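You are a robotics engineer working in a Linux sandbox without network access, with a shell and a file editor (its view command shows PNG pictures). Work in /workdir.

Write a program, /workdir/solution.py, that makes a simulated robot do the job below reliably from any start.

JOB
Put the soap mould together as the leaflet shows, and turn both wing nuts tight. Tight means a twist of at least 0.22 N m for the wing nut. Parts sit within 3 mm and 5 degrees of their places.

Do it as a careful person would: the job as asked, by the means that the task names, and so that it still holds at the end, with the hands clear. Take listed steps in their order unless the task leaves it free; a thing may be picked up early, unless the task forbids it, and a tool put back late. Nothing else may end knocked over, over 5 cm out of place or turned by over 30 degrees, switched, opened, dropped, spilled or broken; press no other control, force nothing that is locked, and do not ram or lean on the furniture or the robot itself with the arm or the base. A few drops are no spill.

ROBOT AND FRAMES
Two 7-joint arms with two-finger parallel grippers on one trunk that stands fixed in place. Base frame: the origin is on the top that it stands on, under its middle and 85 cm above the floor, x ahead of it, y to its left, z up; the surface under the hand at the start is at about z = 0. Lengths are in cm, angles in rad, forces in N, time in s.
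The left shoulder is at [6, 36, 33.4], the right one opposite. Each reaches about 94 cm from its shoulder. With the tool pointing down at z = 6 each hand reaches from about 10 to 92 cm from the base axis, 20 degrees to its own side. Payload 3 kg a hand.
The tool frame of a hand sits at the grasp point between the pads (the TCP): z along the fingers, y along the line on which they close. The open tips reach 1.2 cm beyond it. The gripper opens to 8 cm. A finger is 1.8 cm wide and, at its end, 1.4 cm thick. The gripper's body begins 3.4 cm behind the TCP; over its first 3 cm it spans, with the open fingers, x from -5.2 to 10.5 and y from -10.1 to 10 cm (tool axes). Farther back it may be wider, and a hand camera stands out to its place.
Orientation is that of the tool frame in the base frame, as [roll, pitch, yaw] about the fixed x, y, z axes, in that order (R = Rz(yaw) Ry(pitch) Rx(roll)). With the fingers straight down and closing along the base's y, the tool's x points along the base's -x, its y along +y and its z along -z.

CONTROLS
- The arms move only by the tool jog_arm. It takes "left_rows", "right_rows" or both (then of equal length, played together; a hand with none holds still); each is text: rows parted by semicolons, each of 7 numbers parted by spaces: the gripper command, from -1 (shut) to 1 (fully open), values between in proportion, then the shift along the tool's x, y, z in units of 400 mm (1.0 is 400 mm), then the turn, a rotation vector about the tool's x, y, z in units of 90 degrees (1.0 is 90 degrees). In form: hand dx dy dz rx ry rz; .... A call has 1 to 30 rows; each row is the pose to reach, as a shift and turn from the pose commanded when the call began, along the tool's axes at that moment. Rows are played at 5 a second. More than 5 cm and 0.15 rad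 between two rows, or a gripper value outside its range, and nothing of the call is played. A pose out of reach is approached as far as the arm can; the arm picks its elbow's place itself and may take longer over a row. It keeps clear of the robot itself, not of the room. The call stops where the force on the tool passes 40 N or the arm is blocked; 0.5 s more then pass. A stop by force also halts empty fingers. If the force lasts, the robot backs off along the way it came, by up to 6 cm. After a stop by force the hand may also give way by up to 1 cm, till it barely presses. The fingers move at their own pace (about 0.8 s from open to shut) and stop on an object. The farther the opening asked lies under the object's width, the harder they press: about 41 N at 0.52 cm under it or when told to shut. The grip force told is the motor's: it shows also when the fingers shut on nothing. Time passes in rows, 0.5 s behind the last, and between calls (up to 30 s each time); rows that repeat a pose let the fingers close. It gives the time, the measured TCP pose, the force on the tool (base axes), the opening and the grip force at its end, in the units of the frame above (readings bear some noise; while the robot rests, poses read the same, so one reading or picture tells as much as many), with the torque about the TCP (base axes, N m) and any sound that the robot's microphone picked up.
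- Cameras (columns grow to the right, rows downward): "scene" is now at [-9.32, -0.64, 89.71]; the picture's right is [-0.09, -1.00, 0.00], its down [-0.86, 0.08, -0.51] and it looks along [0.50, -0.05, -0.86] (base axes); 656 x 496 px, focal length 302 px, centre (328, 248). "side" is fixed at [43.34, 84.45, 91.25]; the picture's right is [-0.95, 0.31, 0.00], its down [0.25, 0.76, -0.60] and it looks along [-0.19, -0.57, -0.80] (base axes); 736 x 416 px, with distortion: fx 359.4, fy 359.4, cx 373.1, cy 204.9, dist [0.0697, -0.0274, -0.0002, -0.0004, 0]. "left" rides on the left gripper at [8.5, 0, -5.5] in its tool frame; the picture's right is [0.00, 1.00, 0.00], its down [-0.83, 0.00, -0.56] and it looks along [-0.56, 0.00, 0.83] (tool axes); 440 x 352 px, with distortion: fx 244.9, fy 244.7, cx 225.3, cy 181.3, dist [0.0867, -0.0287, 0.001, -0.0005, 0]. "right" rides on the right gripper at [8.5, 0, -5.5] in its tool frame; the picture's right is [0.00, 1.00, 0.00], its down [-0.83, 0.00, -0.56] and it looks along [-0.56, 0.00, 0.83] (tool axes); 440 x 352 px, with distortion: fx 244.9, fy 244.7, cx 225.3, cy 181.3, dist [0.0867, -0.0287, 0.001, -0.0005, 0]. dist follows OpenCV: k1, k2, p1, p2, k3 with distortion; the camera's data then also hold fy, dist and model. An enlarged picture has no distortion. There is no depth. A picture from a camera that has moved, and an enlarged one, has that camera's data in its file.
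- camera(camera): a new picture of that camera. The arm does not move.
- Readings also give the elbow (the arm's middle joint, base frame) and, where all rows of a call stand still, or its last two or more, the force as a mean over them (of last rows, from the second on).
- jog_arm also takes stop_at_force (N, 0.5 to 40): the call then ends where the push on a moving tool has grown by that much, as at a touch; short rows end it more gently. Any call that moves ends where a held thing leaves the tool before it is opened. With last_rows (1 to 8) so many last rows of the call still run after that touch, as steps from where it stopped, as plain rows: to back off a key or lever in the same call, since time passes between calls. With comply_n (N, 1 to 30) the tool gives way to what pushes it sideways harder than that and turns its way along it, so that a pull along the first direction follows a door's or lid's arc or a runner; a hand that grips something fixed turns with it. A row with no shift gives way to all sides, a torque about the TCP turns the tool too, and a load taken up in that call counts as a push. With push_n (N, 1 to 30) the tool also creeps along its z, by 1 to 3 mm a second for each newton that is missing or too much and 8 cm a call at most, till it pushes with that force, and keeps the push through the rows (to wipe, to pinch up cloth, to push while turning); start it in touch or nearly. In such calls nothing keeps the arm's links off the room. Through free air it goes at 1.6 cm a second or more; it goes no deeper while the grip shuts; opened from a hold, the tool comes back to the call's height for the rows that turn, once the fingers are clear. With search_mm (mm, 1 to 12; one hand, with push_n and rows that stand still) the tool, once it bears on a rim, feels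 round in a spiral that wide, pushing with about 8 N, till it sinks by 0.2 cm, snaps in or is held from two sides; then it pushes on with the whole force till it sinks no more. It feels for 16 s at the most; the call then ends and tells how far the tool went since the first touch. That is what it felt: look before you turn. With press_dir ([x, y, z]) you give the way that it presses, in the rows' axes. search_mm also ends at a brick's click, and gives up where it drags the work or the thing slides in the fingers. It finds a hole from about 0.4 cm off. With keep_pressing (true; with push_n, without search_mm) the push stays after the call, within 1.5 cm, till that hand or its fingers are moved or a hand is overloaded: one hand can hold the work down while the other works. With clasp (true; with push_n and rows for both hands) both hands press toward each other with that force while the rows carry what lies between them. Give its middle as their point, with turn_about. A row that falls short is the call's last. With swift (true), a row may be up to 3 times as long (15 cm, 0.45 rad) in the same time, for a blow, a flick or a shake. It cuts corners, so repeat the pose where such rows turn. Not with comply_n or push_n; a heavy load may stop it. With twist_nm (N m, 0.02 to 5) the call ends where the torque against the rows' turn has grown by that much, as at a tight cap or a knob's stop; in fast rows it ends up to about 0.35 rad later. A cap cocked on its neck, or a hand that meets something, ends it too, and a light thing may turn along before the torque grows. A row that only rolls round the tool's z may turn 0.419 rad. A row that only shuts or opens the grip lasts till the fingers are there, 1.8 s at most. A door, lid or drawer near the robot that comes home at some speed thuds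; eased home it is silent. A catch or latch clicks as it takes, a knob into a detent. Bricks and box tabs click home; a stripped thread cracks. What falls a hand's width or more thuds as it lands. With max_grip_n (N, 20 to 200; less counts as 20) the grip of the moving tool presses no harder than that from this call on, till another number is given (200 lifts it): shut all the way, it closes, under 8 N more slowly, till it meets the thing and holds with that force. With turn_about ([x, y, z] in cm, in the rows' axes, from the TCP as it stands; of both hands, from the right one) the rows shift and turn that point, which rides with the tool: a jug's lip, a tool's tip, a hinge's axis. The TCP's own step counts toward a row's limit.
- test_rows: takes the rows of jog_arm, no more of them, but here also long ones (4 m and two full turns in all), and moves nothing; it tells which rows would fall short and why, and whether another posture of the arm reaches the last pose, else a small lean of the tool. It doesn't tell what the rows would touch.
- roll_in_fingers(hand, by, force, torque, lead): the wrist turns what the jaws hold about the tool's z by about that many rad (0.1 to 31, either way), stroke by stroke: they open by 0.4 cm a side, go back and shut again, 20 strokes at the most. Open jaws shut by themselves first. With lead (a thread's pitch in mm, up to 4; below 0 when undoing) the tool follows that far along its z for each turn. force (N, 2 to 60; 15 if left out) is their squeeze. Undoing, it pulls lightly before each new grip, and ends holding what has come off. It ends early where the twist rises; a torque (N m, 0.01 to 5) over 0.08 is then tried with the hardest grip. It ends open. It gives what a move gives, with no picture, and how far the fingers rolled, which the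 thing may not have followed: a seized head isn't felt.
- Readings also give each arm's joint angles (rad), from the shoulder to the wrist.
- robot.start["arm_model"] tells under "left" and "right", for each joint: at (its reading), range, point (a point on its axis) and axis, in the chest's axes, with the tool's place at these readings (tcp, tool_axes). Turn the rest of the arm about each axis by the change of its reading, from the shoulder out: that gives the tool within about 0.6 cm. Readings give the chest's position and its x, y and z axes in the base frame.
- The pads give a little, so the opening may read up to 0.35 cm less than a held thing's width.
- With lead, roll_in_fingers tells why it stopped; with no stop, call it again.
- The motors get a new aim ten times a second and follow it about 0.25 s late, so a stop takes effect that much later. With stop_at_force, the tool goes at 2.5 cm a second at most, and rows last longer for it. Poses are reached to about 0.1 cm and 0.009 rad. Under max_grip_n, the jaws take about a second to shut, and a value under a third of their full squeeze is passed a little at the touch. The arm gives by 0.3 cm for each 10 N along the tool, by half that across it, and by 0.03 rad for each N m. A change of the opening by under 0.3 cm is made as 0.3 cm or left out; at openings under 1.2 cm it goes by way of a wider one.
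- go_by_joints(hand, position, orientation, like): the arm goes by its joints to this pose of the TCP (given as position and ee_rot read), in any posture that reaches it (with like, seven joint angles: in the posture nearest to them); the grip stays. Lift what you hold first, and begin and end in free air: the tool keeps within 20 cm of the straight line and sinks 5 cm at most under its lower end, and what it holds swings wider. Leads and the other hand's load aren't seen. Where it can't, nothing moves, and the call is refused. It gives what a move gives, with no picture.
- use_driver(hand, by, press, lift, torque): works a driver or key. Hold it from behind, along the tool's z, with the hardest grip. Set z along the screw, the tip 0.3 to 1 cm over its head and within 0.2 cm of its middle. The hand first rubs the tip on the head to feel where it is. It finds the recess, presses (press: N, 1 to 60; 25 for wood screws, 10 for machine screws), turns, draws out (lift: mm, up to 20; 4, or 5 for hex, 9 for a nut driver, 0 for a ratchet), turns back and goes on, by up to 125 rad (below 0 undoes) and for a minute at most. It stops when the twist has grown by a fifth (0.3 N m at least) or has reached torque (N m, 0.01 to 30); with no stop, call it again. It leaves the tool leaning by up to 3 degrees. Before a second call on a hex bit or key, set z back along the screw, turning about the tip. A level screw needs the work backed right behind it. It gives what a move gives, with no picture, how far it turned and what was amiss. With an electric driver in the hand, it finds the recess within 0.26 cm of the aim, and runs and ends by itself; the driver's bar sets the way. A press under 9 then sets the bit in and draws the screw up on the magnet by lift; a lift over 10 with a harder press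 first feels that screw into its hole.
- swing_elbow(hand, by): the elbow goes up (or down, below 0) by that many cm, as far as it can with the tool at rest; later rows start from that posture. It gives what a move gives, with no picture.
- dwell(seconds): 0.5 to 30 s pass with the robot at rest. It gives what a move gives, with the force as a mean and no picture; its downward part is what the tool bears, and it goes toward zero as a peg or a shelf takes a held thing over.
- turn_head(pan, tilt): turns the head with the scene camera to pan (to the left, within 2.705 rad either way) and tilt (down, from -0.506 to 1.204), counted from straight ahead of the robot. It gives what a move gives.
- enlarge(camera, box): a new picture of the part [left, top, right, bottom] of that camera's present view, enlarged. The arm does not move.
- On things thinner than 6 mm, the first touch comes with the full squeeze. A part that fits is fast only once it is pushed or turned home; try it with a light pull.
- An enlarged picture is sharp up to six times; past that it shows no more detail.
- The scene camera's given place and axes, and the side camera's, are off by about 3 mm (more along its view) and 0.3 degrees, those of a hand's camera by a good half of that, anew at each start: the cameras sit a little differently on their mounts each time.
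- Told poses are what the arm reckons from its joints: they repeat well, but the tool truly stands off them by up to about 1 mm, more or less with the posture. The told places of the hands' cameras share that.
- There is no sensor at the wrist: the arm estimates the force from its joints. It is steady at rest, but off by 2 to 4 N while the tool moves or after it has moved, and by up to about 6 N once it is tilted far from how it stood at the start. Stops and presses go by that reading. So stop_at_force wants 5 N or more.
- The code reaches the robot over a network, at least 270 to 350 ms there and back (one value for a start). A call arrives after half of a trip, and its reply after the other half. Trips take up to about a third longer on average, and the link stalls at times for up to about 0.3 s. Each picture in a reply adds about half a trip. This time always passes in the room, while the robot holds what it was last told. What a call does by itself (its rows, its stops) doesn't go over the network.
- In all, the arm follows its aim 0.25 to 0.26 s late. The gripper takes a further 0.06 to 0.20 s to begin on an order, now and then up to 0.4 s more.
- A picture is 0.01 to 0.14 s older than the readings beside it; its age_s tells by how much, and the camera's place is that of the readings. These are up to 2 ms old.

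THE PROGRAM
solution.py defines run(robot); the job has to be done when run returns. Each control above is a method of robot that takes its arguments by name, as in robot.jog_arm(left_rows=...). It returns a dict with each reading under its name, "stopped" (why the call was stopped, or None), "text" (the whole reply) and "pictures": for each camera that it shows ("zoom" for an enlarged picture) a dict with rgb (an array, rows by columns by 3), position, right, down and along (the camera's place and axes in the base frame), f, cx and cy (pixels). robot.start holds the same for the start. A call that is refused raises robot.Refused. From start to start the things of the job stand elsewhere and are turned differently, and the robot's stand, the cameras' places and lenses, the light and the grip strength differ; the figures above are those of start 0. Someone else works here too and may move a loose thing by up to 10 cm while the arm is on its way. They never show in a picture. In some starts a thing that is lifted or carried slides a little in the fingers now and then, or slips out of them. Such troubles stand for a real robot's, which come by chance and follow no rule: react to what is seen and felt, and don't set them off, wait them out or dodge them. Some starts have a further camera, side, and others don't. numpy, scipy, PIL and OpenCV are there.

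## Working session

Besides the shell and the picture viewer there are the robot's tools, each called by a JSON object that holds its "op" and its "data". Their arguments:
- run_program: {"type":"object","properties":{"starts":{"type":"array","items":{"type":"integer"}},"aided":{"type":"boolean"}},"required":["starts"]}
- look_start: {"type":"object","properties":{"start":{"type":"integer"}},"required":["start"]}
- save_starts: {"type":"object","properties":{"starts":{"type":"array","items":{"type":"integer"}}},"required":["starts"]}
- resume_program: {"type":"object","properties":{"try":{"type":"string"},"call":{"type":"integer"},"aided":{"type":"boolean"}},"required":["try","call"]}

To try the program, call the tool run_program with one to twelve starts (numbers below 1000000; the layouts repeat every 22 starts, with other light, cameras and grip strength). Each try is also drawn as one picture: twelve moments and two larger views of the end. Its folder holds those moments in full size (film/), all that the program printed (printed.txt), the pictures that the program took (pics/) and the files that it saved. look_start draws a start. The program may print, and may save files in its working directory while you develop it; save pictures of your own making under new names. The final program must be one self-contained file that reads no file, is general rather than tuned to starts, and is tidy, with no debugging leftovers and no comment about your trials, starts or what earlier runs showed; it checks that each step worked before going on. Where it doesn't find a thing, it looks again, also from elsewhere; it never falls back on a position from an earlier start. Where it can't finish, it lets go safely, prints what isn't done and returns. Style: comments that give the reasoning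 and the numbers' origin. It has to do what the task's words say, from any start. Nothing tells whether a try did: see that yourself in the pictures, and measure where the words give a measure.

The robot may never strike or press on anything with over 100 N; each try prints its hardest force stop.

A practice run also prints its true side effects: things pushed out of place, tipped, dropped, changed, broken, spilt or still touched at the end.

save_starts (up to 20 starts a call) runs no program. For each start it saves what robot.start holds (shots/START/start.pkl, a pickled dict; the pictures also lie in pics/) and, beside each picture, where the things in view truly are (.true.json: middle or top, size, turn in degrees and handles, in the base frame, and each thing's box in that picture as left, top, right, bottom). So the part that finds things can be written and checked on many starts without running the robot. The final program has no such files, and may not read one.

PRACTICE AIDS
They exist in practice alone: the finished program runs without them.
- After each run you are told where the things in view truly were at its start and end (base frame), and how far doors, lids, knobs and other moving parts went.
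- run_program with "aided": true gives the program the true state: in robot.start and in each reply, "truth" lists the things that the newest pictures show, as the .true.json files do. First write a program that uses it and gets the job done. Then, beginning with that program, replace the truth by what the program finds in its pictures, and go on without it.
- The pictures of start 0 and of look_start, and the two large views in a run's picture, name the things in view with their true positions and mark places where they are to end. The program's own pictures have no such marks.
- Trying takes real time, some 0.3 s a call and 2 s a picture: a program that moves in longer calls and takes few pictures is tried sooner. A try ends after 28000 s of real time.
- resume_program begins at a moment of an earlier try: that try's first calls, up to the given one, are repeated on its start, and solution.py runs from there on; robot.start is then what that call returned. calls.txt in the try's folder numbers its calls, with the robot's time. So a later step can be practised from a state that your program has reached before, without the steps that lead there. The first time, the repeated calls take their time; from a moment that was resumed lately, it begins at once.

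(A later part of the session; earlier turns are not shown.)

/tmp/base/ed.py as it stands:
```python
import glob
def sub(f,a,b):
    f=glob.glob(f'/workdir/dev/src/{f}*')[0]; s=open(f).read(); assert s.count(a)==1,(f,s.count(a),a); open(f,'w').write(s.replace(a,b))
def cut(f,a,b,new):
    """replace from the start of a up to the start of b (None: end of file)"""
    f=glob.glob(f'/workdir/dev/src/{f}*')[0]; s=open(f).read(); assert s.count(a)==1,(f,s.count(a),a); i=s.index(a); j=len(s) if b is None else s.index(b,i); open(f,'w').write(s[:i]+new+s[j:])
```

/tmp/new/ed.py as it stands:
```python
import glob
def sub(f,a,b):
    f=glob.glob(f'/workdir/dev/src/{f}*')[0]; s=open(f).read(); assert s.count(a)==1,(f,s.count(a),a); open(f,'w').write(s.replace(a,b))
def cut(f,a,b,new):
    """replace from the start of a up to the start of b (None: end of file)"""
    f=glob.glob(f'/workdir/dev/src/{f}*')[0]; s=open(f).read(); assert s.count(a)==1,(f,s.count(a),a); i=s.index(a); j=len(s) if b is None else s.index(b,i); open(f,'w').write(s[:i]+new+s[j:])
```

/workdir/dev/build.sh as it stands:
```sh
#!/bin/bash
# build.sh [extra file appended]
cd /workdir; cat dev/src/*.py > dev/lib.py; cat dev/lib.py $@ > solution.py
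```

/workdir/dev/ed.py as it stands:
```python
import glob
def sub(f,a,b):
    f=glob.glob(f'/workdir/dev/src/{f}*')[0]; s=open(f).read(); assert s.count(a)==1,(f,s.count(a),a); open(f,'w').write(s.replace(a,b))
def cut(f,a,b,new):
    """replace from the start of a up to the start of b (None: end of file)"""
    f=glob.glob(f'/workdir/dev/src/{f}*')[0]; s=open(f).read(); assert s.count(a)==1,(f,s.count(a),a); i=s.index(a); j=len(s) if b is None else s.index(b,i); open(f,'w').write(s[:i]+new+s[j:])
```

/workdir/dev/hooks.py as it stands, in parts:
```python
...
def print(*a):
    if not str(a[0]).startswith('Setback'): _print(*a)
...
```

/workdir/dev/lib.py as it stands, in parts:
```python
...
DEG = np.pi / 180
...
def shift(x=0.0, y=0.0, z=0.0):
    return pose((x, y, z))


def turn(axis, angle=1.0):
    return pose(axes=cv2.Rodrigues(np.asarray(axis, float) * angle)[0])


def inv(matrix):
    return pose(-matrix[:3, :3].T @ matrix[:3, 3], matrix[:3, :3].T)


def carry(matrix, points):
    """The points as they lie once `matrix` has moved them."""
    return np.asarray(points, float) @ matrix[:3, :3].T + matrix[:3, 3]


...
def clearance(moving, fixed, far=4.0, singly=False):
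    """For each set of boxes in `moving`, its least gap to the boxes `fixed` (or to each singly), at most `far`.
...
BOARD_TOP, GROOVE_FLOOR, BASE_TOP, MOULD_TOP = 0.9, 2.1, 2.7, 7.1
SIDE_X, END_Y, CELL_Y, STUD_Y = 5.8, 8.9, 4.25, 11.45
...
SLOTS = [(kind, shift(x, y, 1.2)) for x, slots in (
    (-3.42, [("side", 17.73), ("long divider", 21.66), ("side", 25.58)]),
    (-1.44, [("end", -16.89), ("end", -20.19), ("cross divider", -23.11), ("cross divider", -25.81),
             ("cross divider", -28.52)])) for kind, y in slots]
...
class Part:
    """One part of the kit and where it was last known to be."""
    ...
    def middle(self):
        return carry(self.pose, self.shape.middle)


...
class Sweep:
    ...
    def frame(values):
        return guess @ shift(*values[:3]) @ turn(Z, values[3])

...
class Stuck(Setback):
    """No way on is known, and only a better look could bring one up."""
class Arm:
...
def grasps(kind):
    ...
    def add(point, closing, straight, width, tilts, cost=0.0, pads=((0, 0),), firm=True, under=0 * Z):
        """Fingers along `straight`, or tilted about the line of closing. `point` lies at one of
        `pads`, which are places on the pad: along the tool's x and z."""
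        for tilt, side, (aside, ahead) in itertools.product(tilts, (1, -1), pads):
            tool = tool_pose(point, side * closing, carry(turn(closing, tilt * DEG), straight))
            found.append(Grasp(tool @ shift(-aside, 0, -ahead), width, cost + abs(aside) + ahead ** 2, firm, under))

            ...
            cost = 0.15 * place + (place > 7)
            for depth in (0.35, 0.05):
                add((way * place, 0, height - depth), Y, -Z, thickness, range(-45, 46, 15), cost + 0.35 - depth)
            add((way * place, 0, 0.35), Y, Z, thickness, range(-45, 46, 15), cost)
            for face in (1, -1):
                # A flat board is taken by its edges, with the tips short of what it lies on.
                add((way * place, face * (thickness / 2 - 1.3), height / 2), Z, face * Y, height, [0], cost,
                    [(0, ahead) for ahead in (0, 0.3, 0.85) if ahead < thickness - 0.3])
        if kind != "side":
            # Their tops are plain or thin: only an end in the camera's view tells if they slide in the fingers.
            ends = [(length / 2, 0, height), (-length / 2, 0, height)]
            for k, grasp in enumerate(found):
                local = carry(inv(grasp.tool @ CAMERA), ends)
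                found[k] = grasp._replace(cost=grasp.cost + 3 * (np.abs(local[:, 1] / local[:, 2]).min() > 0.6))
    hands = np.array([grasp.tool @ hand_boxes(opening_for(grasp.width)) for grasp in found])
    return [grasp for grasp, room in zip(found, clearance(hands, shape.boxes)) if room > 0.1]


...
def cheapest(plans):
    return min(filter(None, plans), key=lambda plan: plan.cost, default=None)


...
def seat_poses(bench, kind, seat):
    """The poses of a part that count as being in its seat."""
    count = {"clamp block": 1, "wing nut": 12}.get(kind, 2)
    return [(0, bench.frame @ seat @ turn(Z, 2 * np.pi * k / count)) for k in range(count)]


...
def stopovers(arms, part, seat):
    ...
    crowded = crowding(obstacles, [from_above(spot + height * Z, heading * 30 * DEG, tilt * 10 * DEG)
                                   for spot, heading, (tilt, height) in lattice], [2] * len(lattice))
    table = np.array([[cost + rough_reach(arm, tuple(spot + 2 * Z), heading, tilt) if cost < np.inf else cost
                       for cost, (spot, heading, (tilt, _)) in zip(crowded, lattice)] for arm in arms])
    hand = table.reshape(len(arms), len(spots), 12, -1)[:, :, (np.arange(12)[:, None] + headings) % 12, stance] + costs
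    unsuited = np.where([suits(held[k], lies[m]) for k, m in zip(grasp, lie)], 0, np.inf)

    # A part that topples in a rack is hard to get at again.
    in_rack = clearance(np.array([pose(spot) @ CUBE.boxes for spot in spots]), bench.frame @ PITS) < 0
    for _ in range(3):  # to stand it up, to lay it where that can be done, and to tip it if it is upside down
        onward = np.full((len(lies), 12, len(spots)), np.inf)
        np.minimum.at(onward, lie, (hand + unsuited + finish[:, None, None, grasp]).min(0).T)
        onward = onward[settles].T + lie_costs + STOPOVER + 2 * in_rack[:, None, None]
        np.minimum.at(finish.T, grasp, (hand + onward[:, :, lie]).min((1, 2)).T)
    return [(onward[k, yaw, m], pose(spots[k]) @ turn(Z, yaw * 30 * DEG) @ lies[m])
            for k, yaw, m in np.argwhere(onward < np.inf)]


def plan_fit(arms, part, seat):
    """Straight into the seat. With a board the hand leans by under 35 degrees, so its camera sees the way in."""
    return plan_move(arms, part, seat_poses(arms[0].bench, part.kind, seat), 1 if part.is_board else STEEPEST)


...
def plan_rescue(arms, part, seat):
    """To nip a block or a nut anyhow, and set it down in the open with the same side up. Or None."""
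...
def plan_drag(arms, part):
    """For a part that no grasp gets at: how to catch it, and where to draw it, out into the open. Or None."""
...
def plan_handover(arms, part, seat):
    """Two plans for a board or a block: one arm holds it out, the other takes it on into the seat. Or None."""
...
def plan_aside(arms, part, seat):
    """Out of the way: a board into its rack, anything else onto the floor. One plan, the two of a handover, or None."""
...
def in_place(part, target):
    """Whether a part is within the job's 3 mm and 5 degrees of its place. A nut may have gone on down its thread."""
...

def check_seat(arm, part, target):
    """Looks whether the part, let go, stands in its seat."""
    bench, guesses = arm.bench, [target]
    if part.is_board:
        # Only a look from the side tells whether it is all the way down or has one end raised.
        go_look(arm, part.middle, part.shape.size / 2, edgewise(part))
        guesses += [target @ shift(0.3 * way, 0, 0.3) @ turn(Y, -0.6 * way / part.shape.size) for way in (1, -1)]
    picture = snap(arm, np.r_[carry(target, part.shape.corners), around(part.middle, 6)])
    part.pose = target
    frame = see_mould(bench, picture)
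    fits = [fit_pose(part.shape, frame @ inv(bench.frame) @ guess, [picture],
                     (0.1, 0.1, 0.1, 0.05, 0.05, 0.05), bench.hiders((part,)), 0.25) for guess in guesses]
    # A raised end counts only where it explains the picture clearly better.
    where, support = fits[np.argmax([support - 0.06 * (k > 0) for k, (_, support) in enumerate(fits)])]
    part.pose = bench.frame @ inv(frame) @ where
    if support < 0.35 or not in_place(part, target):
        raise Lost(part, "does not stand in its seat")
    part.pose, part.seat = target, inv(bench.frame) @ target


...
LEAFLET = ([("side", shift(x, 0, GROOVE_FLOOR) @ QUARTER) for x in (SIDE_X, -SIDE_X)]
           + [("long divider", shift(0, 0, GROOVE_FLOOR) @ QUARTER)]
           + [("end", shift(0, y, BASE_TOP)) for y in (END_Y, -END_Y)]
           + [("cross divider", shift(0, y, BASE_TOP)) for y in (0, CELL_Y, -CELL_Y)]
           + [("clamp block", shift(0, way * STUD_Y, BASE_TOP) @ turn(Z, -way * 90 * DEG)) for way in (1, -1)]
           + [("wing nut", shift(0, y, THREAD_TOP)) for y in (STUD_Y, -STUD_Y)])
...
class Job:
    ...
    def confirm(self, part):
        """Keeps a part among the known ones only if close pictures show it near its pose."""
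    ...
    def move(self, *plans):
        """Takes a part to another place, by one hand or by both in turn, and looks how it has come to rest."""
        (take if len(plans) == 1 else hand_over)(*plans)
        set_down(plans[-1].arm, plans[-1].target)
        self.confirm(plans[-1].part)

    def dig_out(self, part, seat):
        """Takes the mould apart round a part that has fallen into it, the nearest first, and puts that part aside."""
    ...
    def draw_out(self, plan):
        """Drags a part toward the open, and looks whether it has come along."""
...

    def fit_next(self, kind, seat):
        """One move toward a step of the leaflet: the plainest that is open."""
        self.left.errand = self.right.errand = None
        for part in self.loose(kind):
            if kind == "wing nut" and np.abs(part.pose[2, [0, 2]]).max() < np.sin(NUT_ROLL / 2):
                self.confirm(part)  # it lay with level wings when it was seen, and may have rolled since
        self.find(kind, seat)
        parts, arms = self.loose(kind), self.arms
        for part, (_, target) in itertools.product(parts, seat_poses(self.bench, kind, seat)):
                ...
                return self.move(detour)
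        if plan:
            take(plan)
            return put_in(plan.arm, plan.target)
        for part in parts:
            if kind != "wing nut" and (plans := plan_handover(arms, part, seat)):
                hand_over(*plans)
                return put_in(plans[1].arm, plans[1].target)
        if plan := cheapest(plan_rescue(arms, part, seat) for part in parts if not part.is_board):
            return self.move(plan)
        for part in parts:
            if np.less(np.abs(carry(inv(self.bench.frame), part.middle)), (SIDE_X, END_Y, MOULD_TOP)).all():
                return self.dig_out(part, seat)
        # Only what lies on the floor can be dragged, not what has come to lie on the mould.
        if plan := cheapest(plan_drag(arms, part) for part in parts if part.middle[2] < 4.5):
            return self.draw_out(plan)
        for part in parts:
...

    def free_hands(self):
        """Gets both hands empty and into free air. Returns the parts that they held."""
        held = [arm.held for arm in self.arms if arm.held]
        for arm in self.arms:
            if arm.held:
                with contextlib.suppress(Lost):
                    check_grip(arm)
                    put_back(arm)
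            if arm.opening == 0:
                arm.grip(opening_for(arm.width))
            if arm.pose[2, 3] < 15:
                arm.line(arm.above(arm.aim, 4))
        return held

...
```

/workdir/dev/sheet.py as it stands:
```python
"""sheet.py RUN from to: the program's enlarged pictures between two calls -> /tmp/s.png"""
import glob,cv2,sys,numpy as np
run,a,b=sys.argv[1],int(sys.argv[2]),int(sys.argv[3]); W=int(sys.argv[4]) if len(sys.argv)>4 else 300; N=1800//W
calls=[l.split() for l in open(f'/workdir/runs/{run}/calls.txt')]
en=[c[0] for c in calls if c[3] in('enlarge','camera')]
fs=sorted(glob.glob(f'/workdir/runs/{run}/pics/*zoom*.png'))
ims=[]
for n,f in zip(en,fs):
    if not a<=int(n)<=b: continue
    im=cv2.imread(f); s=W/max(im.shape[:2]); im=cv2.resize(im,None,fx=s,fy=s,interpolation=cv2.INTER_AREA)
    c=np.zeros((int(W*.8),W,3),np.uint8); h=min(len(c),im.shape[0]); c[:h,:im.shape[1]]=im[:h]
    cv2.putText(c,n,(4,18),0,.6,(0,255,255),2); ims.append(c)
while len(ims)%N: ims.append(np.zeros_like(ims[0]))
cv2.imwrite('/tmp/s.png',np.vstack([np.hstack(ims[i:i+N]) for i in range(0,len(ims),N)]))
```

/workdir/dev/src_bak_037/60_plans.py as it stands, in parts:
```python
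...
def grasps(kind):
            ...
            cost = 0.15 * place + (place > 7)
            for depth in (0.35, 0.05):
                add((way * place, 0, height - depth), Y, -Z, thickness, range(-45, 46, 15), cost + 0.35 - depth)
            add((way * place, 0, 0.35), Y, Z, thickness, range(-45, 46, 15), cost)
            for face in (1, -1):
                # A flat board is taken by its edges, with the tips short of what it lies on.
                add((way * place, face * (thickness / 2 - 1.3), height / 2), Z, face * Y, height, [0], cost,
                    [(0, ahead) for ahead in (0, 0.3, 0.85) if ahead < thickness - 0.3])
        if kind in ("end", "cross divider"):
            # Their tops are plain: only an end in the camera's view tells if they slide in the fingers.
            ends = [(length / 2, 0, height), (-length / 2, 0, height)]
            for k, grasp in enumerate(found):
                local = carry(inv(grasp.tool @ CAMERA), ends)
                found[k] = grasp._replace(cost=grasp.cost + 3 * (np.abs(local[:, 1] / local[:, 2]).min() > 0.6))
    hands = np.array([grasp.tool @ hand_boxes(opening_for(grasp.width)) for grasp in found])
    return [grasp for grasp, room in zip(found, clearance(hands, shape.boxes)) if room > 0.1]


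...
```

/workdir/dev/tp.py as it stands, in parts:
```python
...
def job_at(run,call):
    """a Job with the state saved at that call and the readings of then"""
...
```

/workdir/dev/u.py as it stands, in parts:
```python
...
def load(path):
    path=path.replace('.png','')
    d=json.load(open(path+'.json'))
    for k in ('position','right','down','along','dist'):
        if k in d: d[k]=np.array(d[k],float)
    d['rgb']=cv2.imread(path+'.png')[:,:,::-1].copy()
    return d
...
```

```bash
cd /workdir && cat > /tmp/edit.py <<'E'
from ed import *
sub('60','''        if kind != "side":
            # Their tops''','''        if kind in ("end", "cross divider"):
            for place in (-6.3, -5, 5, 6.3):  # to move it only: in the mould, the sides are there
                add((place, 0, height - 0.35), Y, -Z, thickness, range(-45, 46, 15), 4)
        if kind != "side":
            # Their tops''')
sub('70','''def check_seat(arm, part, target):''','''def in_rack(bench, part):
    """Whether a part stands squarely in one of the slots for its kind."""
    return any(in_place(part, where) for kind, slot in SLOTS if kind == part.kind
               for _, where in seat_poses(bench, kind, slot))


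def check_seat(arm, part, target):''')
sub('60','''    in_rack = clearance(''','''    in_pit = clearance(''')
sub('60','''2 * in_rack[:, None, None]''','''2 * in_pit[:, None, None]''')
cut('80','''        if plan := cheapest(plan_rescue(arms, part, seat) for part in parts if not part.is_board):''','''    def free_hands''','''        if not self.get_out([part for part in parts if not in_rack(self.bench, part)], seat):
            for part in parts:
                self.confirm(part)
            raise Stuck(f"no hand gets at the {kind}")

''')
sub('80','''    def fit_next(self, kind, seat):''','''    def get_out(self, parts, seat):
        """Gets one of these parts, which lie badly, to a better place. Returns whether there was a way."""
        arms = self.arms
        in_mould = [part for part in parts
                    if np.less(np.abs(carry(inv(self.bench.frame), part.middle)), (SIDE_X, END_Y, MOULD_TOP)).all()]
        if plan := cheapest(plan_rescue(arms, part, seat) for part in parts if not part.is_board):
            self.move(plan)
        elif plans := next(filter(None, (plan_aside(arms, part, seat) for part in parts if part.is_board)), None):
            self.move(*plans)
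        elif in_mould:
            self.dig_out(in_mould[0], seat)
        # Only what lies on the floor can be dragged, not what has come to lie on the mould.
        elif plan := cheapest(plan_drag(arms, part) for part in parts if part.middle[2] < 4.5):
            self.draw_out(plan)
        else:
            return False
        return True

    def fit_next(self, kind, seat):''')
E
PYTHONPATH=dev:$PYTHONPATH python /tmp/edit.py && dev/build.sh && awk 'length>120' dev/src/*.py; grep -n "in_rack" dev/src/*.py
cat > /tmp/t3.py <<'E'
from tp import *
job=job_at('066_start232',44); b=job.bench
W=pickle.load(open('/tmp/p241.pkl','rb'))
for fx,fy in ((31.75,-1.78),(36.7,-1.8),(31.75,8.2)):
  b.frame=shift(fx,fy,b.frame[2,3])@turn(Z,-0.4*DEG); b.parts=[]
  for kind,seat in LEAFLET[:7]:
    p=Part(kind,b.frame@seat); p.seat=seat; b.parts.append(p)
  part=Part('cross divider',None); b.parts.append(part)
  for lean in (-12,-6,0,6,12):
    s=''
    for dx in (-3,-2.2,-1.4,-0.7,0,0.7,1.4,2.2,3):
        part.pose=b.frame@SLOTS[-1][1]@shift(dx)@turn(X,lean*DEG); seat=LEAFLET[7][1]
        if plan_fit(job.arms,part,seat): s+=' fit  '
        elif plan_handover(job.arms,part,seat): s+=' hand '
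        elif plan_aside(job.arms,part,seat): s+=' aside'
        else: s+=' -    '
    print(fx,fy,'%3d'%lean,s,flush=True)
E
time dev/py /tmp/t3.py
```

```text
dev/src/70_hands.py:240:def in_rack(bench, part):
dev/src/80_job.py:169:        if not self.get_out([part for part in parts if not in_rack(self.bench, part)], seat):
31.75 -1.78 -12  fit   fit   fit   fit   fit   fit   fit   aside -    
31.75 -1.78  -6  fit   fit   aside fit   fit   fit   -     hand  hand 
31.75 -1.78   0  aside aside aside fit   fit   fit   -     hand  hand 
31.75 -1.78   6  -     -     -     -     -     -     -     hand  hand 
31.75 -1.78  12  -     -     -     -     -     -     -     hand  hand 
36.7 -1.8 -12  fit   fit   fit   fit   fit   fit   fit   hand  -    
36.7 -1.8  -6  fit   fit   fit   fit   fit   fit   hand  hand  hand 
36.7 -1.8   0  fit   fit   fit   fit   fit   fit   hand  hand  hand 
36.7 -1.8   6  -     -     -     -     -     -     -     hand  hand 
36.7 -1.8  12  -     -     -     -     -     -     -     hand  hand 
31.75 8.2 -12  fit   fit   fit   fit   fit   fit   fit   hand  hand 
31.75 8.2  -6  fit   fit   fit   fit   fit   fit   hand  hand  hand 
31.75 8.2   0  fit   fit   fit   fit   fit   fit   hand  hand  hand 
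31.75 8.2   6  -     -     -     -     -     -     -     hand  hand 
31.75 8.2  12  -     -     -     -     -     -     -     hand  hand 
real	2m1.742s
user	2m1.042s
sys	0m1.010s
```

```bash
cd /workdir; cp solution.py dev/solution_070.py
```

```text
(no output)
```

{"op": "run_program", "data": {"starts": [241,246,247,248,249,250,251,252]}}

```text
start 241: the program ran to its end; ended at 1222 s after 596 calls; force stops 0; side effects: none; picture: runs/070_start241/film.png
truly, at the start (base frame, cm): mould side middle [28.3, 23.8, 3.7], turned 0.0 degrees; mould side middle [28.3, 16.0, 3.7], turned 0.0 degrees; long divider middle [28.3, 19.9, 3.7], turned 0.0 degrees; mould end middle [30.3, -18.7, 3.4], turned 0.0 degrees; mould end middle [30.3, -22.0, 3.4], turned 0.0 degrees; cross divider middle [30.3, -24.9, 3.4], turned 0.0 degrees; cross divider middle [30.3, -27.6, 3.4], turned 0.0 degrees; cross divider middle [30.3, -30.3, 3.4], turned 0.0 degrees; clamp block middle [18.1, 8.1, 3.6], turned -90.0 degrees; clamp block middle [16.0, -24.1, 3.6], turned 142.0 degrees; wing nut middle [16.6, -9.1, 1.7], turned -27.0 degrees; wing nut middle [18.9, -18.1, 1.7], turned -168.0 degrees; sprayer vent button middle [61.4, 2.0, 19.0], slid to -0.0 (shut 0.0, open 0.4); sprayer pump handle middle [58.0, 2.0, 24.1], slid to 0.0 (shut 0.0, open 9.0); sprayer trigger button middle [58.0, -3.8, 21.0], slid to -0.0 (shut 0.0, open 0.4); pressure sprayer middle [58.0, 1.3, 10.5], turned 90.0 degrees
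truly, at the end (base frame, cm): mould side middle [26.0, -1.8, 4.6], turned -91.0 degrees; mould side middle [37.5, -1.9, 4.6], turned -91.0 degrees; long divider middle [31.8, -1.9, 4.6], turned 89.0 degrees; mould end middle [31.8, 7.0, 4.9], turned 179.0 degrees; mould end middle [31.7, -10.6, 4.9], turned -1.0 degrees; cross divider middle [31.8, -1.9, 4.9], turned -1.0 degrees; cross divider middle [31.8, 2.4, 4.9], turned -1.0 degrees; cross divider middle [31.7, -6.1, 4.9], turned 179.0 degrees; clamp block middle [31.7, 8.9, 5.4], turned 89.0 degrees; clamp block middle [31.7, -12.5, 5.4], turned -91.0 degrees; wing nut middle [31.6, -13.2, 9.1], turned -48.0 degrees; wing nut middle [31.8, 9.6, 9.1], turned -72.0 degrees; detergent pump middle [59.0, 73.0, 22.9], slid to -0.0 (shut 0.0, open 1.3); hand-crank washer lid middle [47.8, 100.0, 24.0], turned to -0.0 degrees (shut 0.0, open 100.0); water pitcher middle [23.6, 74.0, 8.5], turned -125.0 degrees; softener pump middle [59.0, 59.0, 22.9], slid to -0.0 (shut 0.0, open 1.3)
truly, parts that move: sprayer vent button slides from 0 (shut) to 4 (open) mm: -0 at the start, -0 to -0 on the way, -0 at the end; sprayer pump handle slides from 0 (shut) to 90 (open) mm: 0 at the start, 0 to 0 on the way, 0 at the end; sprayer trigger button slides from 0 (shut) to 4 (open) mm: -0 at the start, -0 to -0 on the way, -0 at the end; stain spray trigger turns from 0 (shut) to 18 (open) degrees: -0 at the start, -0 to -0 on the way, -0 at the end; soap flaker crank turns from 0 (shut) to 360 (open) degrees: 0 at the start, 0 to 0 on the way, 0 at the end; softener pump slides from 0 (shut) to 13 (open) mm: -0 at the start, -0 to -0 on the way, -0 at the end; detergent pump slides from 0 (shut) to 13 (open) mm: -0 at the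 start, -0 to -0 on the way, -0 at the end; hand-crank washer lid turns from 0 (shut) to 100 (open) degrees: -0 at the start, -0 to -0 on the way, -0 at the end
The mould is together and both wing nuts are tight.

start 246: the program ran to its end; ended at 1220 s after 603 calls; force stops 0; side effects: none; picture: runs/070_start246/film.png
truly, at the start (base frame, cm): mould side middle [28.3, 28.8, 3.7], turned 0.0 degrees; mould side middle [28.3, 21.0, 3.7], turned 0.0 degrees; long divider middle [28.3, 24.9, 3.7], turned 0.0 degrees; mould end middle [30.3, -13.7, 3.4], turned 0.0 degrees; mould end middle [30.3, -17.0, 3.4], turned 0.0 degrees; cross divider middle [30.3, -19.9, 3.4], turned 0.0 degrees; cross divider middle [30.3, -22.6, 3.4], turned 0.0 degrees; cross divider middle [30.3, -25.3, 3.4], turned 0.0 degrees; clamp block middle [18.1, 13.2, 3.6], turned -90.0 degrees; clamp block middle [18.4, -24.6, 3.6], turned -92.0 degrees; wing nut middle [16.2, -15.3, 1.7], turned 177.0 degrees; wing nut middle [17.6, -7.1, 1.7], turned -102.0 degrees; sprayer pump handle middle [58.0, 7.0, 24.1], slid to 0.0 (shut 0.0, open 9.0); shutter crank middle [65.1, -23.0, 38.4], turned to 0.0 degrees (shut 0.0, open 360.0); sprayer trigger button middle [58.0, 1.2, 21.0], slid to -0.0 (shut 0.0, open 0.4); stain spray trigger middle [45.3, 20.3, 18.3], turned to -0.0 degrees (shut 0.0, open 18.0)
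truly, at the end (base frame, cm): mould side middle [37.5, 3.2, 4.6], turned 90.0 degrees; mould side middle [25.9, 3.2, 4.6], turned -90.0 degrees; long divider middle [31.7, 3.2, 4.6], turned 89.0 degrees; mould end middle [31.7, 12.1, 4.9], turned 180.0 degrees; mould end middle [31.6, -5.5, 4.9], turned 0.0 degrees; cross divider middle [31.7, 3.2, 4.9], turned -1.0 degrees; cross divider middle [31.7, 7.4, 4.9], turned 180.0 degrees; cross divider middle [31.6, -1.0, 4.9], turned 180.0 degrees; clamp block middle [31.8, 13.9, 5.4], turned 89.0 degrees; clamp block middle [31.6, -7.6, 5.4], turned -91.0 degrees; wing nut middle [31.8, 14.6, 9.1], turned -131.0 degrees; wing nut middle [31.6, -8.2, 9.1], turned 63.0 degrees; detergent pump middle [59.0, 78.0, 22.9], slid to -0.0 (shut 0.0, open 1.3); softener pump middle [59.0, 64.0, 22.9], slid to -0.0 (shut 0.0, open 1.3); water pitcher middle [23.6, 79.0, 8.5], turned -125.0 degrees; hand-crank washer lid middle [47.8, 105.0, 24.0], turned to -0.0 degrees (shut 0.0, open 100.0)
truly, parts that move: sprayer pump handle slides from 0 (shut) to 90 (open) mm: 0 at the start, 0 to 0 on the way, 0 at the end; shutter crank turns from 0 (shut) to 360 (open) degrees: 0 at the start, 0 to 0 on the way, 0 at the end; sprayer trigger button slides from 0 (shut) to 4 (open) mm: -0 at the start, -0 to -0 on the way, -0 at the end; stain spray trigger turns from 0 (shut) to 18 (open) degrees: -0 at the start, -0 to -0 on the way, -0 at the end; soap flaker crank turns from 0 (shut) to 360 (open) degrees: 0 at the start, 0 to 0 on the way, 0 at the end; grater drum turns from 0 (shut) to 360 (open) degrees: 0 at the start, 0 to 0 on the way, 0 at the end; flake drawer slides from 0 (shut) to 80 (open) mm: 0 at the start, 0 to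 0 on the way, 0 at the end; softener pump slides from 0 (shut) to 13 (open) mm: -0 at the start, -0 to -0 on the way, -0 at the end
Setback: the right arm was stopped on its way: stopped (right hand): the held thing left the tool; the commanded pose is now the measured one
Setback: the left arm has no clear way
Setback: the left arm was stopped on its way: stopped (left hand): the held thing left the tool; the commanded pose is now the measured one
The mould is together and both wing nuts are tight.

start 247: the program ran to its end; ended at 1050 s after 560 calls; force stops 0; side effects: none; picture: runs/070_start247/film.png
truly, at the start (base frame, cm): mould side middle [33.3, 23.8, 3.7], turned 0.0 degrees; mould side middle [33.3, 16.0, 3.7], turned 0.0 degrees; long divider middle [33.3, 19.9, 3.7], turned 0.0 degrees; mould end middle [35.3, -18.7, 3.4], turned 0.0 degrees; mould end middle [35.3, -22.0, 3.4], turned 0.0 degrees; cross divider middle [35.3, -24.9, 3.4], turned 0.0 degrees; cross divider middle [35.3, -27.6, 3.4], turned 0.0 degrees; cross divider middle [35.3, -30.3, 3.4], turned 0.0 degrees; clamp block middle [23.1, 8.1, 3.6], turned -90.0 degrees; clamp block middle [23.1, 0.1, 3.6], turned -90.0 degrees; wing nut middle [19.0, -25.4, 0.8], turned 171.0 degrees; wing nut middle [23.9, -10.0, 1.7], turned -8.0 degrees; stain spray trigger middle [50.3, 15.3, 18.3], turned to -0.0 degrees (shut 0.0, open 18.0); stain spray middle [53.5, 15.8, 11.8], turned -170.0 degrees; sprayer pump handle middle [63.0, 2.0, 24.1], slid to 0.0 (shut 0.0, open 9.0); sprayer vent button middle [66.4, 2.0, 19.0], slid to -0.0 (shut 0.0, open 0.4)
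truly, at the end (base frame, cm): mould side middle [30.9, -1.7, 4.6], turned 90.0 degrees; mould side middle [42.5, -1.8, 4.6], turned -90.0 degrees; long divider middle [36.7, -1.7, 4.6], turned 89.0 degrees; mould end middle [36.7, 7.1, 4.9], turned 180.0 degrees; mould end middle [36.5, -10.5, 4.9], turned -1.0 degrees; cross divider middle [36.6, -1.8, 4.9], turned -1.0 degrees; cross divider middle [36.7, 2.5, 4.9], turned 0.0 degrees; cross divider middle [36.7, -6.0, 4.9], turned 179.0 degrees; clamp block middle [36.8, 9.0, 5.4], turned 90.0 degrees; clamp block middle [36.6, -12.5, 5.4], turned -90.0 degrees; wing nut middle [36.6, -13.2, 9.1], turned 150.0 degrees; wing nut middle [36.8, 9.6, 9.1], turned -137.0 degrees; water pitcher middle [28.6, 74.0, 8.5], turned -125.0 degrees
truly, parts that move: stain spray trigger turns from 0 (shut) to 18 (open) degrees: -0 at the start, -0 to -0 on the way, -0 at the end; sprayer pump handle slides from 0 (shut) to 90 (open) mm: 0 at the start, 0 to 0 on the way, 0 at the end; sprayer vent button slides from 0 (shut) to 4 (open) mm: -0 at the start, -0 to -0 on the way, -0 at the end; sprayer trigger button slides from 0 (shut) to 4 (open) mm: -0 at the start, -0 to -0 on the way, -0 at the end; soap flaker crank turns from 0 (shut) to 360 (open) degrees: 0 at the start, 0 to 0 on the way, 0 at the end; grater drum turns from 0 (shut) to 360 (open) degrees: 0 at the start, 0 to 0 on the way, 0 at the end; softener pump slides from 0 (shut) to 13 (open) mm: -0 at the start, -0 to -0 on the way, -0 at the end; hand-crank washer lid turns from 0 (shut) to 100 (open) degrees: -0 at the start, -0 to -0 on the way, -0 at the end
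The mould is together and both wing nuts are tight.

start 248: the program ran to its end; ended at 1280 s after 654 calls; force stops 0; side effects: none; picture: runs/070_start248/film.png
truly, at the start (base frame, cm): mould side middle [33.3, 33.8, 3.7], turned 0.0 degrees; mould side middle [33.3, 26.0, 3.7], turned 0.0 degrees; long divider middle [33.3, 29.9, 3.7], turned 0.0 degrees; mould end middle [35.3, -8.7, 3.4], turned 0.0 degrees; mould end middle [35.3, -12.0, 3.4], turned 0.0 degrees; cross divider middle [35.3, -14.9, 3.4], turned 0.0 degrees; cross divider middle [35.3, -17.6, 3.4], turned 0.0 degrees; cross divider middle [35.3, -20.3, 3.4], turned 0.0 degrees; clamp block middle [23.1, 18.2, 3.6], turned -90.0 degrees; clamp block middle [16.2, -14.3, 1.3], turned 53.0 degrees; wing nut middle [18.9, -10.4, 0.8], turned 20.0 degrees; wing nut middle [24.9, 0.6, 1.7], turned -166.0 degrees; sprayer pump handle middle [63.0, 12.0, 24.1], slid to 0.0 (shut 0.0, open 9.0); stain spray trigger middle [50.3, 25.3, 18.3], turned to -0.0 degrees (shut 0.0, open 18.0); sprayer trigger button middle [63.0, 6.2, 21.0], slid to -0.0 (shut 0.0, open 0.4); shutter crank middle [70.1, -18.0, 38.4], turned to 0.0 degrees (shut 0.0, open 360.0)
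truly, at the end (base frame, cm): mould side middle [30.8, 8.2, 4.6], turned 90.0 degrees; mould side middle [42.4, 8.2, 4.6], turned -90.0 degrees; long divider middle [36.6, 8.2, 4.6], turned 90.0 degrees; mould end middle [36.6, -0.6, 4.9], turned 0.0 degrees; mould end middle [36.7, 17.0, 4.9], turned -180.0 degrees; cross divider middle [36.7, 8.2, 4.9], turned -180.0 degrees; cross divider middle [36.6, 12.4, 4.9], turned -180.0 degrees; cross divider middle [36.6, 4.0, 4.9], turned -180.0 degrees; clamp block middle [36.6, 19.0, 5.4], turned 91.0 degrees; clamp block middle [36.7, -2.6, 5.4], turned -90.0 degrees; wing nut middle [36.6, -3.1, 9.1], turned 127.0 degrees; wing nut middle [36.7, 19.7, 9.1], turned 104.0 degrees; water pitcher middle [28.6, 84.0, 8.5], turned -125.0 degrees; softener pump middle [64.0, 69.0, 22.9], slid to -0.0 (shut 0.0, open 1.3); detergent pump middle [64.0, 83.0, 22.9], slid to -0.0 (shut 0.0, open 1.3); soap mould leaflet middle [47.4, 57.8, 13.3], turned -90.0 degrees
truly, parts that move: sprayer pump handle slides from 0 (shut) to 90 (open) mm: 0 at the start, 0 to 0 on the way, 0 at the end; stain spray trigger turns from 0 (shut) to 18 (open) degrees: -0 at the start, -0 to -0 on the way, -0 at the end; sprayer trigger button slides from 0 (shut) to 4 (open) mm: -0 at the start, -0 to -0 on the way, -0 at the end; shutter crank turns from 0 (shut) to 360 (open) degrees: 0 at the start, 0 to 0 on the way, 0 at the end; soap flaker crank turns from 0 (shut) to 360 (open) degrees: 0 at the start, 0 to 0 on the way, 0 at the end; grater drum turns from 0 (shut) to 360 (open) degrees: 0 at the start, 0 to 0 on the way, 0 at the end; flake drawer slides from 0 (shut) to 80 (open) mm: 0 at the start, 0 to 0 on the way, 0 at the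 end; softener pump slides from 0 (shut) to 13 (open) mm: -0 at the start, -0 to -0 on the way, -0 at the end
Setback: the side does not stand in its seat
Setback: the end is not in the fingers
Setback: the left arm was stopped on its way: stopped (left hand): the held thing left the tool; the commanded pose is now the measured one
The mould is together and both wing nuts are tight.

start 249: the program ran to its end; ended at 1107 s after 577 calls; force stops 0; side effects: none; picture: runs/070_start249/film.png
truly, at the start (base frame, cm): mould side middle [33.3, 23.8, 3.7], turned 0.0 degrees; mould side middle [33.3, 16.0, 3.7], turned 0.0 degrees; long divider middle [33.3, 19.9, 3.7], turned 0.0 degrees; mould end middle [35.3, -18.7, 3.4], turned 0.0 degrees; mould end middle [24.5, -29.7, 3.1], turned 94.0 degrees; cross divider middle [35.3, -24.9, 3.4], turned 0.0 degrees; cross divider middle [35.3, -27.6, 3.4], turned 0.0 degrees; cross divider middle [35.3, -30.3, 3.4], turned 0.0 degrees; clamp block middle [23.1, 8.2, 3.6], turned -90.0 degrees; clamp block middle [16.5, -24.8, 1.3], turned 100.0 degrees; wing nut middle [23.1, -8.0, 2.0], turned -90.0 degrees; wing nut middle [24.2, -17.2, 1.7], turned -136.0 degrees; sprayer pump handle middle [63.0, 2.0, 24.1], slid to 0.0 (shut 0.0, open 9.0); sprayer trigger button middle [63.0, -3.8, 21.0], slid to -0.0 (shut 0.0, open 0.4); stain spray trigger middle [50.3, 15.3, 18.3], turned to -0.0 degrees (shut 0.0, open 18.0); pressure sprayer middle [63.0, 1.3, 10.5], turned 90.0 degrees
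truly, at the end (base frame, cm): mould side middle [31.0, -1.8, 4.6], turned 90.0 degrees; mould side middle [42.6, -1.8, 4.6], turned -90.0 degrees; long divider middle [36.8, -1.8, 4.6], turned 90.0 degrees; mould end middle [36.8, 7.0, 4.9], turned 180.0 degrees; mould end middle [36.7, -10.6, 4.9], turned 180.0 degrees; cross divider middle [36.7, -1.8, 4.9], turned -1.0 degrees; cross divider middle [36.7, 2.4, 4.9], turned 0.0 degrees; cross divider middle [36.8, -6.0, 4.9], turned 180.0 degrees; clamp block middle [36.8, 8.9, 5.4], turned 90.0 degrees; clamp block middle [36.8, -12.5, 5.4], turned -90.0 degrees; wing nut middle [36.8, 9.7, 9.1], turned -90.0 degrees; wing nut middle [36.7, -13.1, 9.1], turned -48.0 degrees; water pitcher middle [28.6, 74.0, 8.5], turned -125.0 degrees; hand-crank washer lid middle [52.8, 100.0, 24.0], turned to -0.0 degrees (shut 0.0, open 100.0); detergent pump middle [64.0, 73.0, 22.9], slid to -0.0 (shut 0.0, open 1.3); softener pump middle [64.0, 59.0, 22.9], slid to -0.0 (shut 0.0, open 1.3)
truly, parts that move: sprayer pump handle slides from 0 (shut) to 90 (open) mm: 0 at the start, 0 to 0 on the way, 0 at the end; sprayer trigger button slides from 0 (shut) to 4 (open) mm: -0 at the start, -0 to -0 on the way, -0 at the end; stain spray trigger turns from 0 (shut) to 18 (open) degrees: -0 at the start, -0 to -0 on the way, -0 at the end; grater drum turns from 0 (shut) to 360 (open) degrees: 0 at the start, 0 to 0 on the way, 0 at the end; soap flaker crank turns from 0 (shut) to 360 (open) degrees: 0 at the start, 0 to 0 on the way, 0 at the end; flake drawer slides from 0 (shut) to 80 (open) mm: 0 at the start, 0 to 0 on the way, 0 at the end; softener pump slides from 0 (shut) to 13 (open) mm: -0 at the start, -0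 to -0 on the way, -0 at the end; hand-crank washer lid turns from 0 (shut) to 100 (open) degrees: -0 at the start, -0 to -0 on the way, -0 at the end
The mould is together and both wing nuts are tight.

start 250: the program ran to its end; ended at 966 s after 501 calls; force stops 0; side effects: none; picture: runs/070_start250/film.png
truly, at the start (base frame, cm): mould side middle [33.3, 28.8, 3.7], turned 0.0 degrees; mould side middle [33.3, 21.0, 3.7], turned 0.0 degrees; long divider middle [33.3, 24.9, 3.7], turned 0.0 degrees; mould end middle [35.3, -13.7, 3.4], turned 0.0 degrees; mould end middle [35.3, -17.0, 3.4], turned 0.0 degrees; cross divider middle [35.3, -19.9, 3.4], turned 0.0 degrees; cross divider middle [35.3, -22.6, 3.4], turned 0.0 degrees; cross divider middle [35.3, -25.3, 3.4], turned 0.0 degrees; clamp block middle [20.7, -16.9, 3.6], turned 175.0 degrees; clamp block middle [23.1, 5.2, 3.6], turned -90.0 degrees; wing nut middle [23.1, -3.0, 2.0], turned -90.0 degrees; wing nut middle [22.0, -25.0, 1.7], turned 78.0 degrees; stain spray trigger middle [50.3, 20.3, 18.3], turned to -0.0 degrees (shut 0.0, open 18.0); sprayer pump handle middle [63.0, 7.0, 24.1], slid to 0.0 (shut 0.0, open 9.0); sprayer trigger button middle [63.0, 1.2, 21.0], slid to -0.0 (shut 0.0, open 0.4); battery charger plug middle [75.7, -19.0, 14.0], turned -90.0 degrees
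truly, at the end (base frame, cm): mould side middle [30.8, 3.1, 4.6], turned 90.0 degrees; mould side middle [42.4, 3.1, 4.6], turned -90.0 degrees; long divider middle [36.7, 3.1, 4.6], turned 90.0 degrees; mould end middle [36.7, 11.9, 4.9], turned 180.0 degrees; mould end middle [36.5, -5.7, 4.9], turned 0.0 degrees; cross divider middle [36.6, 3.1, 4.9], turned 0.0 degrees; cross divider middle [36.6, 7.3, 4.9], turned 180.0 degrees; cross divider middle [36.6, -1.1, 4.9], turned 180.0 degrees; clamp block middle [36.8, 13.8, 5.4], turned 90.0 degrees; clamp block middle [36.6, -7.6, 5.4], turned -90.0 degrees; wing nut middle [36.8, 14.6, 9.1], turned 36.0 degrees; wing nut middle [36.6, -8.2, 9.1], turned -28.0 degrees; water pitcher middle [28.6, 79.0, 8.5], turned -125.0 degrees; detergent pump middle [64.0, 78.0, 22.9], slid to -0.0 (shut 0.0, open 1.3); softener pump middle [64.0, 64.0, 22.9], slid to -0.0 (shut 0.0, open 1.3); hand-crank washer lid middle [52.8, 105.0, 24.0], turned to -0.0 degrees (shut 0.0, open 100.0)
truly, parts that move: stain spray trigger turns from 0 (shut) to 18 (open) degrees: -0 at the start, -0 to -0 on the way, -0 at the end; sprayer pump handle slides from 0 (shut) to 90 (open) mm: 0 at the start, 0 to 0 on the way, 0 at the end; sprayer trigger button slides from 0 (shut) to 4 (open) mm: -0 at the start, -0 to -0 on the way, -0 at the end; sprayer vent button slides from 0 (shut) to 4 (open) mm: -0 at the start, -0 to -0 on the way, -0 at the end; grater drum turns from 0 (shut) to 360 (open) degrees: 0 at the start, 0 to 0 on the way, 0 at the end; soap flaker crank turns from 0 (shut) to 360 (open) degrees: 0 at the start, 0 to 0 on the way, 0 at the end; flake drawer slides from 0 (shut) to 80 (open) mm: 0 at the start, 0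 to 0 on the way, 0 at the end; softener pump slides from 0 (shut) to 13 (open) mm: -0 at the start, -0 to -0 on the way, -0 at the end
The mould is together and both wing nuts are tight.

start 251: the program ran to its end; ended at 1170 s after 601 calls; force stops 0; side effects: none; picture: runs/070_start251/film.png
truly, at the start (base frame, cm): mould side middle [33.3, 23.8, 3.7], turned 0.0 degrees; mould side middle [33.3, 16.0, 3.7], turned 0.0 degrees; long divider middle [33.3, 19.9, 3.7], turned 0.0 degrees; mould end middle [29.6, -18.6, 3.3], turned 179.0 degrees; mould end middle [35.3, -22.0, 3.4], turned 0.0 degrees; cross divider middle [35.3, -24.9, 3.4], turned 0.0 degrees; cross divider middle [35.3, -27.6, 3.4], turned 0.0 degrees; cross divider middle [35.3, -30.3, 3.4], turned 0.0 degrees; clamp block middle [23.1, 8.2, 3.6], turned -90.0 degrees; clamp block middle [23.1, 0.2, 3.6], turned -90.0 degrees; wing nut middle [19.3, -14.3, 1.0], turned 84.0 degrees; wing nut middle [21.5, -29.5, 1.7], turned -59.0 degrees; sprayer pump handle middle [63.0, 2.0, 24.1], slid to 0.0 (shut 0.0, open 9.0); stain spray trigger middle [50.3, 15.3, 18.3], turned to -0.0 degrees (shut 0.0, open 18.0); sprayer trigger button middle [63.0, -3.8, 21.0], slid to -0.0 (shut 0.0, open 0.4); grater drum middle [38.0, -43.0, 13.5], turned to 0.0 degrees (shut 0.0, open 360.0)
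truly, at the end (base frame, cm): mould side middle [30.8, -1.8, 4.6], turned 90.0 degrees; mould side middle [42.4, -1.9, 4.6], turned -90.0 degrees; long divider middle [36.6, -1.8, 4.6], turned -90.0 degrees; mould end middle [36.6, 7.0, 4.9], turned 0.0 degrees; mould end middle [36.5, -10.6, 4.9], turned -1.0 degrees; cross divider middle [36.6, -1.9, 4.9], turned 0.0 degrees; cross divider middle [36.6, 2.4, 4.9], turned 0.0 degrees; cross divider middle [36.5, -6.1, 4.9], turned 180.0 degrees; clamp block middle [36.6, 8.9, 5.4], turned 90.0 degrees; clamp block middle [36.5, -12.5, 5.4], turned -90.0 degrees; wing nut middle [36.6, 9.6, 9.1], turned -109.0 degrees; wing nut middle [36.6, -13.2, 9.1], turned 161.0 degrees; water pitcher middle [28.6, 74.0, 8.5], turned -125.0 degrees; hand-crank washer lid middle [52.8, 100.0, 24.0], turned to -0.0 degrees (shut 0.0, open 100.0); softener pump middle [64.0, 59.0, 22.9], slid to -0.0 (shut 0.0, open 1.3); grater drum middle [38.0, -43.0, 13.5], turned to 0.0 degrees (shut 0.0, open 360.0)
truly, parts that move: sprayer pump handle slides from 0 (shut) to 90 (open) mm: 0 at the start, 0 to 0 on the way, 0 at the end; stain spray trigger turns from 0 (shut) to 18 (open) degrees: -0 at the start, -0 to -0 on the way, -0 at the end; sprayer trigger button slides from 0 (shut) to 4 (open) mm: -0 at the start, -0 to -0 on the way, -0 at the end; grater drum turns from 0 (shut) to 360 (open) degrees: 0 at the start, 0 to 0 on the way, 0 at the end; soap flaker crank turns from 0 (shut) to 360 (open) degrees: 0 at the start, 0 to 0 on the way, 0 at the end; flake drawer slides from 0 (shut) to 80 (open) mm: 0 at the start, 0 to 0 on the way, 0 at the end; softener pump slides from 0 (shut) to 13 (open) mm: -0 at the start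, -0 to -0 on the way, -0 at the end; hand-crank washer lid turns from 0 (shut) to 100 (open) degrees: -0 at the start, -0 to -0 on the way, -0 at the end
Setback: the right arm was stopped on its way: stopped (right hand): the held thing left the tool; the commanded pose is now the measured one
Setback: the left arm was stopped on its way: stopped (left hand): the held thing left the tool; the commanded pose is now the measured one
The mould is together and both wing nuts are tight.

start 252: the program ran to its end; ended at 1041 s after 538 calls; force stops 0; side effects: none; picture: runs/070_start252/film.png
truly, at the start (base frame, cm): mould side middle [33.3, 23.8, 3.7], turned 0.0 degrees; mould side middle [33.3, 16.0, 3.7], turned 0.0 degrees; long divider middle [33.3, 19.9, 3.7], turned 0.0 degrees; mould end middle [35.3, -18.7, 3.4], turned 0.0 degrees; mould end middle [35.3, -22.0, 3.4], turned 0.0 degrees; cross divider middle [35.3, -24.9, 3.4], turned 0.0 degrees; cross divider middle [35.3, -27.6, 3.4], turned 0.0 degrees; cross divider middle [35.3, -30.3, 3.4], turned 0.0 degrees; clamp block middle [23.1, 8.2, 3.6], turned -90.0 degrees; clamp block middle [19.8, -24.4, 3.6], turned 43.0 degrees; wing nut middle [23.1, -8.0, 2.0], turned -90.0 degrees; wing nut middle [20.4, -15.2, 1.7], turned 28.0 degrees; sprayer pump handle middle [63.0, 2.0, 24.1], slid to 0.0 (shut 0.0, open 9.0); sprayer vent button middle [66.4, 2.0, 19.0], slid to -0.0 (shut 0.0, open 0.4); grater drum middle [38.0, -43.0, 13.5], turned to 0.0 degrees (shut 0.0, open 360.0); sprayer trigger button middle [63.0, -3.8, 21.0], slid to -0.0 (shut 0.0, open 0.4)
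truly, at the end (base frame, cm): mould side middle [30.8, -1.9, 4.6], turned 90.0 degrees; mould side middle [42.4, -1.9, 4.6], turned -90.0 degrees; long divider middle [36.6, -1.9, 4.6], turned 90.0 degrees; mould end middle [36.6, 6.9, 4.9], turned 180.0 degrees; mould end middle [36.6, -10.7, 4.9], turned 0.0 degrees; cross divider middle [36.6, -1.9, 4.9], turned 0.0 degrees; cross divider middle [36.5, 2.3, 4.9], turned 0.0 degrees; cross divider middle [36.5, -6.1, 4.9], turned 180.0 degrees; clamp block middle [36.6, -12.6, 5.4], turned -90.0 degrees; clamp block middle [36.6, 8.9, 5.4], turned 90.0 degrees; wing nut middle [36.6, 9.5, 9.1], turned -72.0 degrees; wing nut middle [36.6, -13.3, 9.1], turned -139.0 degrees; water pitcher middle [28.6, 74.0, 8.5], turned -125.0 degrees; hand-crank washer lid middle [52.8, 100.0, 24.0], turned to -0.0 degrees (shut 0.0, open 100.0); detergent pump middle [64.0, 73.0, 22.9], slid to -0.0 (shut 0.0, open 1.3); softener pump middle [64.0, 59.0, 22.9], slid to -0.0 (shut 0.0, open 1.3)
truly, parts that move: sprayer pump handle slides from 0 (shut) to 90 (open) mm: 0 at the start, 0 to 0 on the way, 0 at the end; sprayer vent button slides from 0 (shut) to 4 (open) mm: -0 at the start, -0 to -0 on the way, -0 at the end; grater drum turns from 0 (shut) to 360 (open) degrees: 0 at the start, 0 to 0 on the way, 0 at the end; sprayer trigger button slides from 0 (shut) to 4 (open) mm: -0 at the start, -0 to -0 on the way, -0 at the end; stain spray trigger turns from 0 (shut) to 18 (open) degrees: -0 at the start, -0 to -0 on the way, -0 at the end; soap flaker crank turns from 0 (shut) to 360 (open) degrees: 0 at the start, 0 to 0 on the way, 0 at the end; flake drawer slides from 0 (shut) to 80 (open) mm: 0 at the start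, 0 to 0 on the way, 0 at the end; softener pump slides from 0 (shut) to 13 (open) mm: -0 at the start, -0 to -0 on the way, -0 at the end
The mould is together and both wing nuts are tight.
```

```bash
cd /workdir; python dev/sheet.py 070_start248 44 200 225; cp /tmp/s.png /tmp/s1.png; python dev/sheet.py 070_start246 44 330 200
```

```text
(no output)
```

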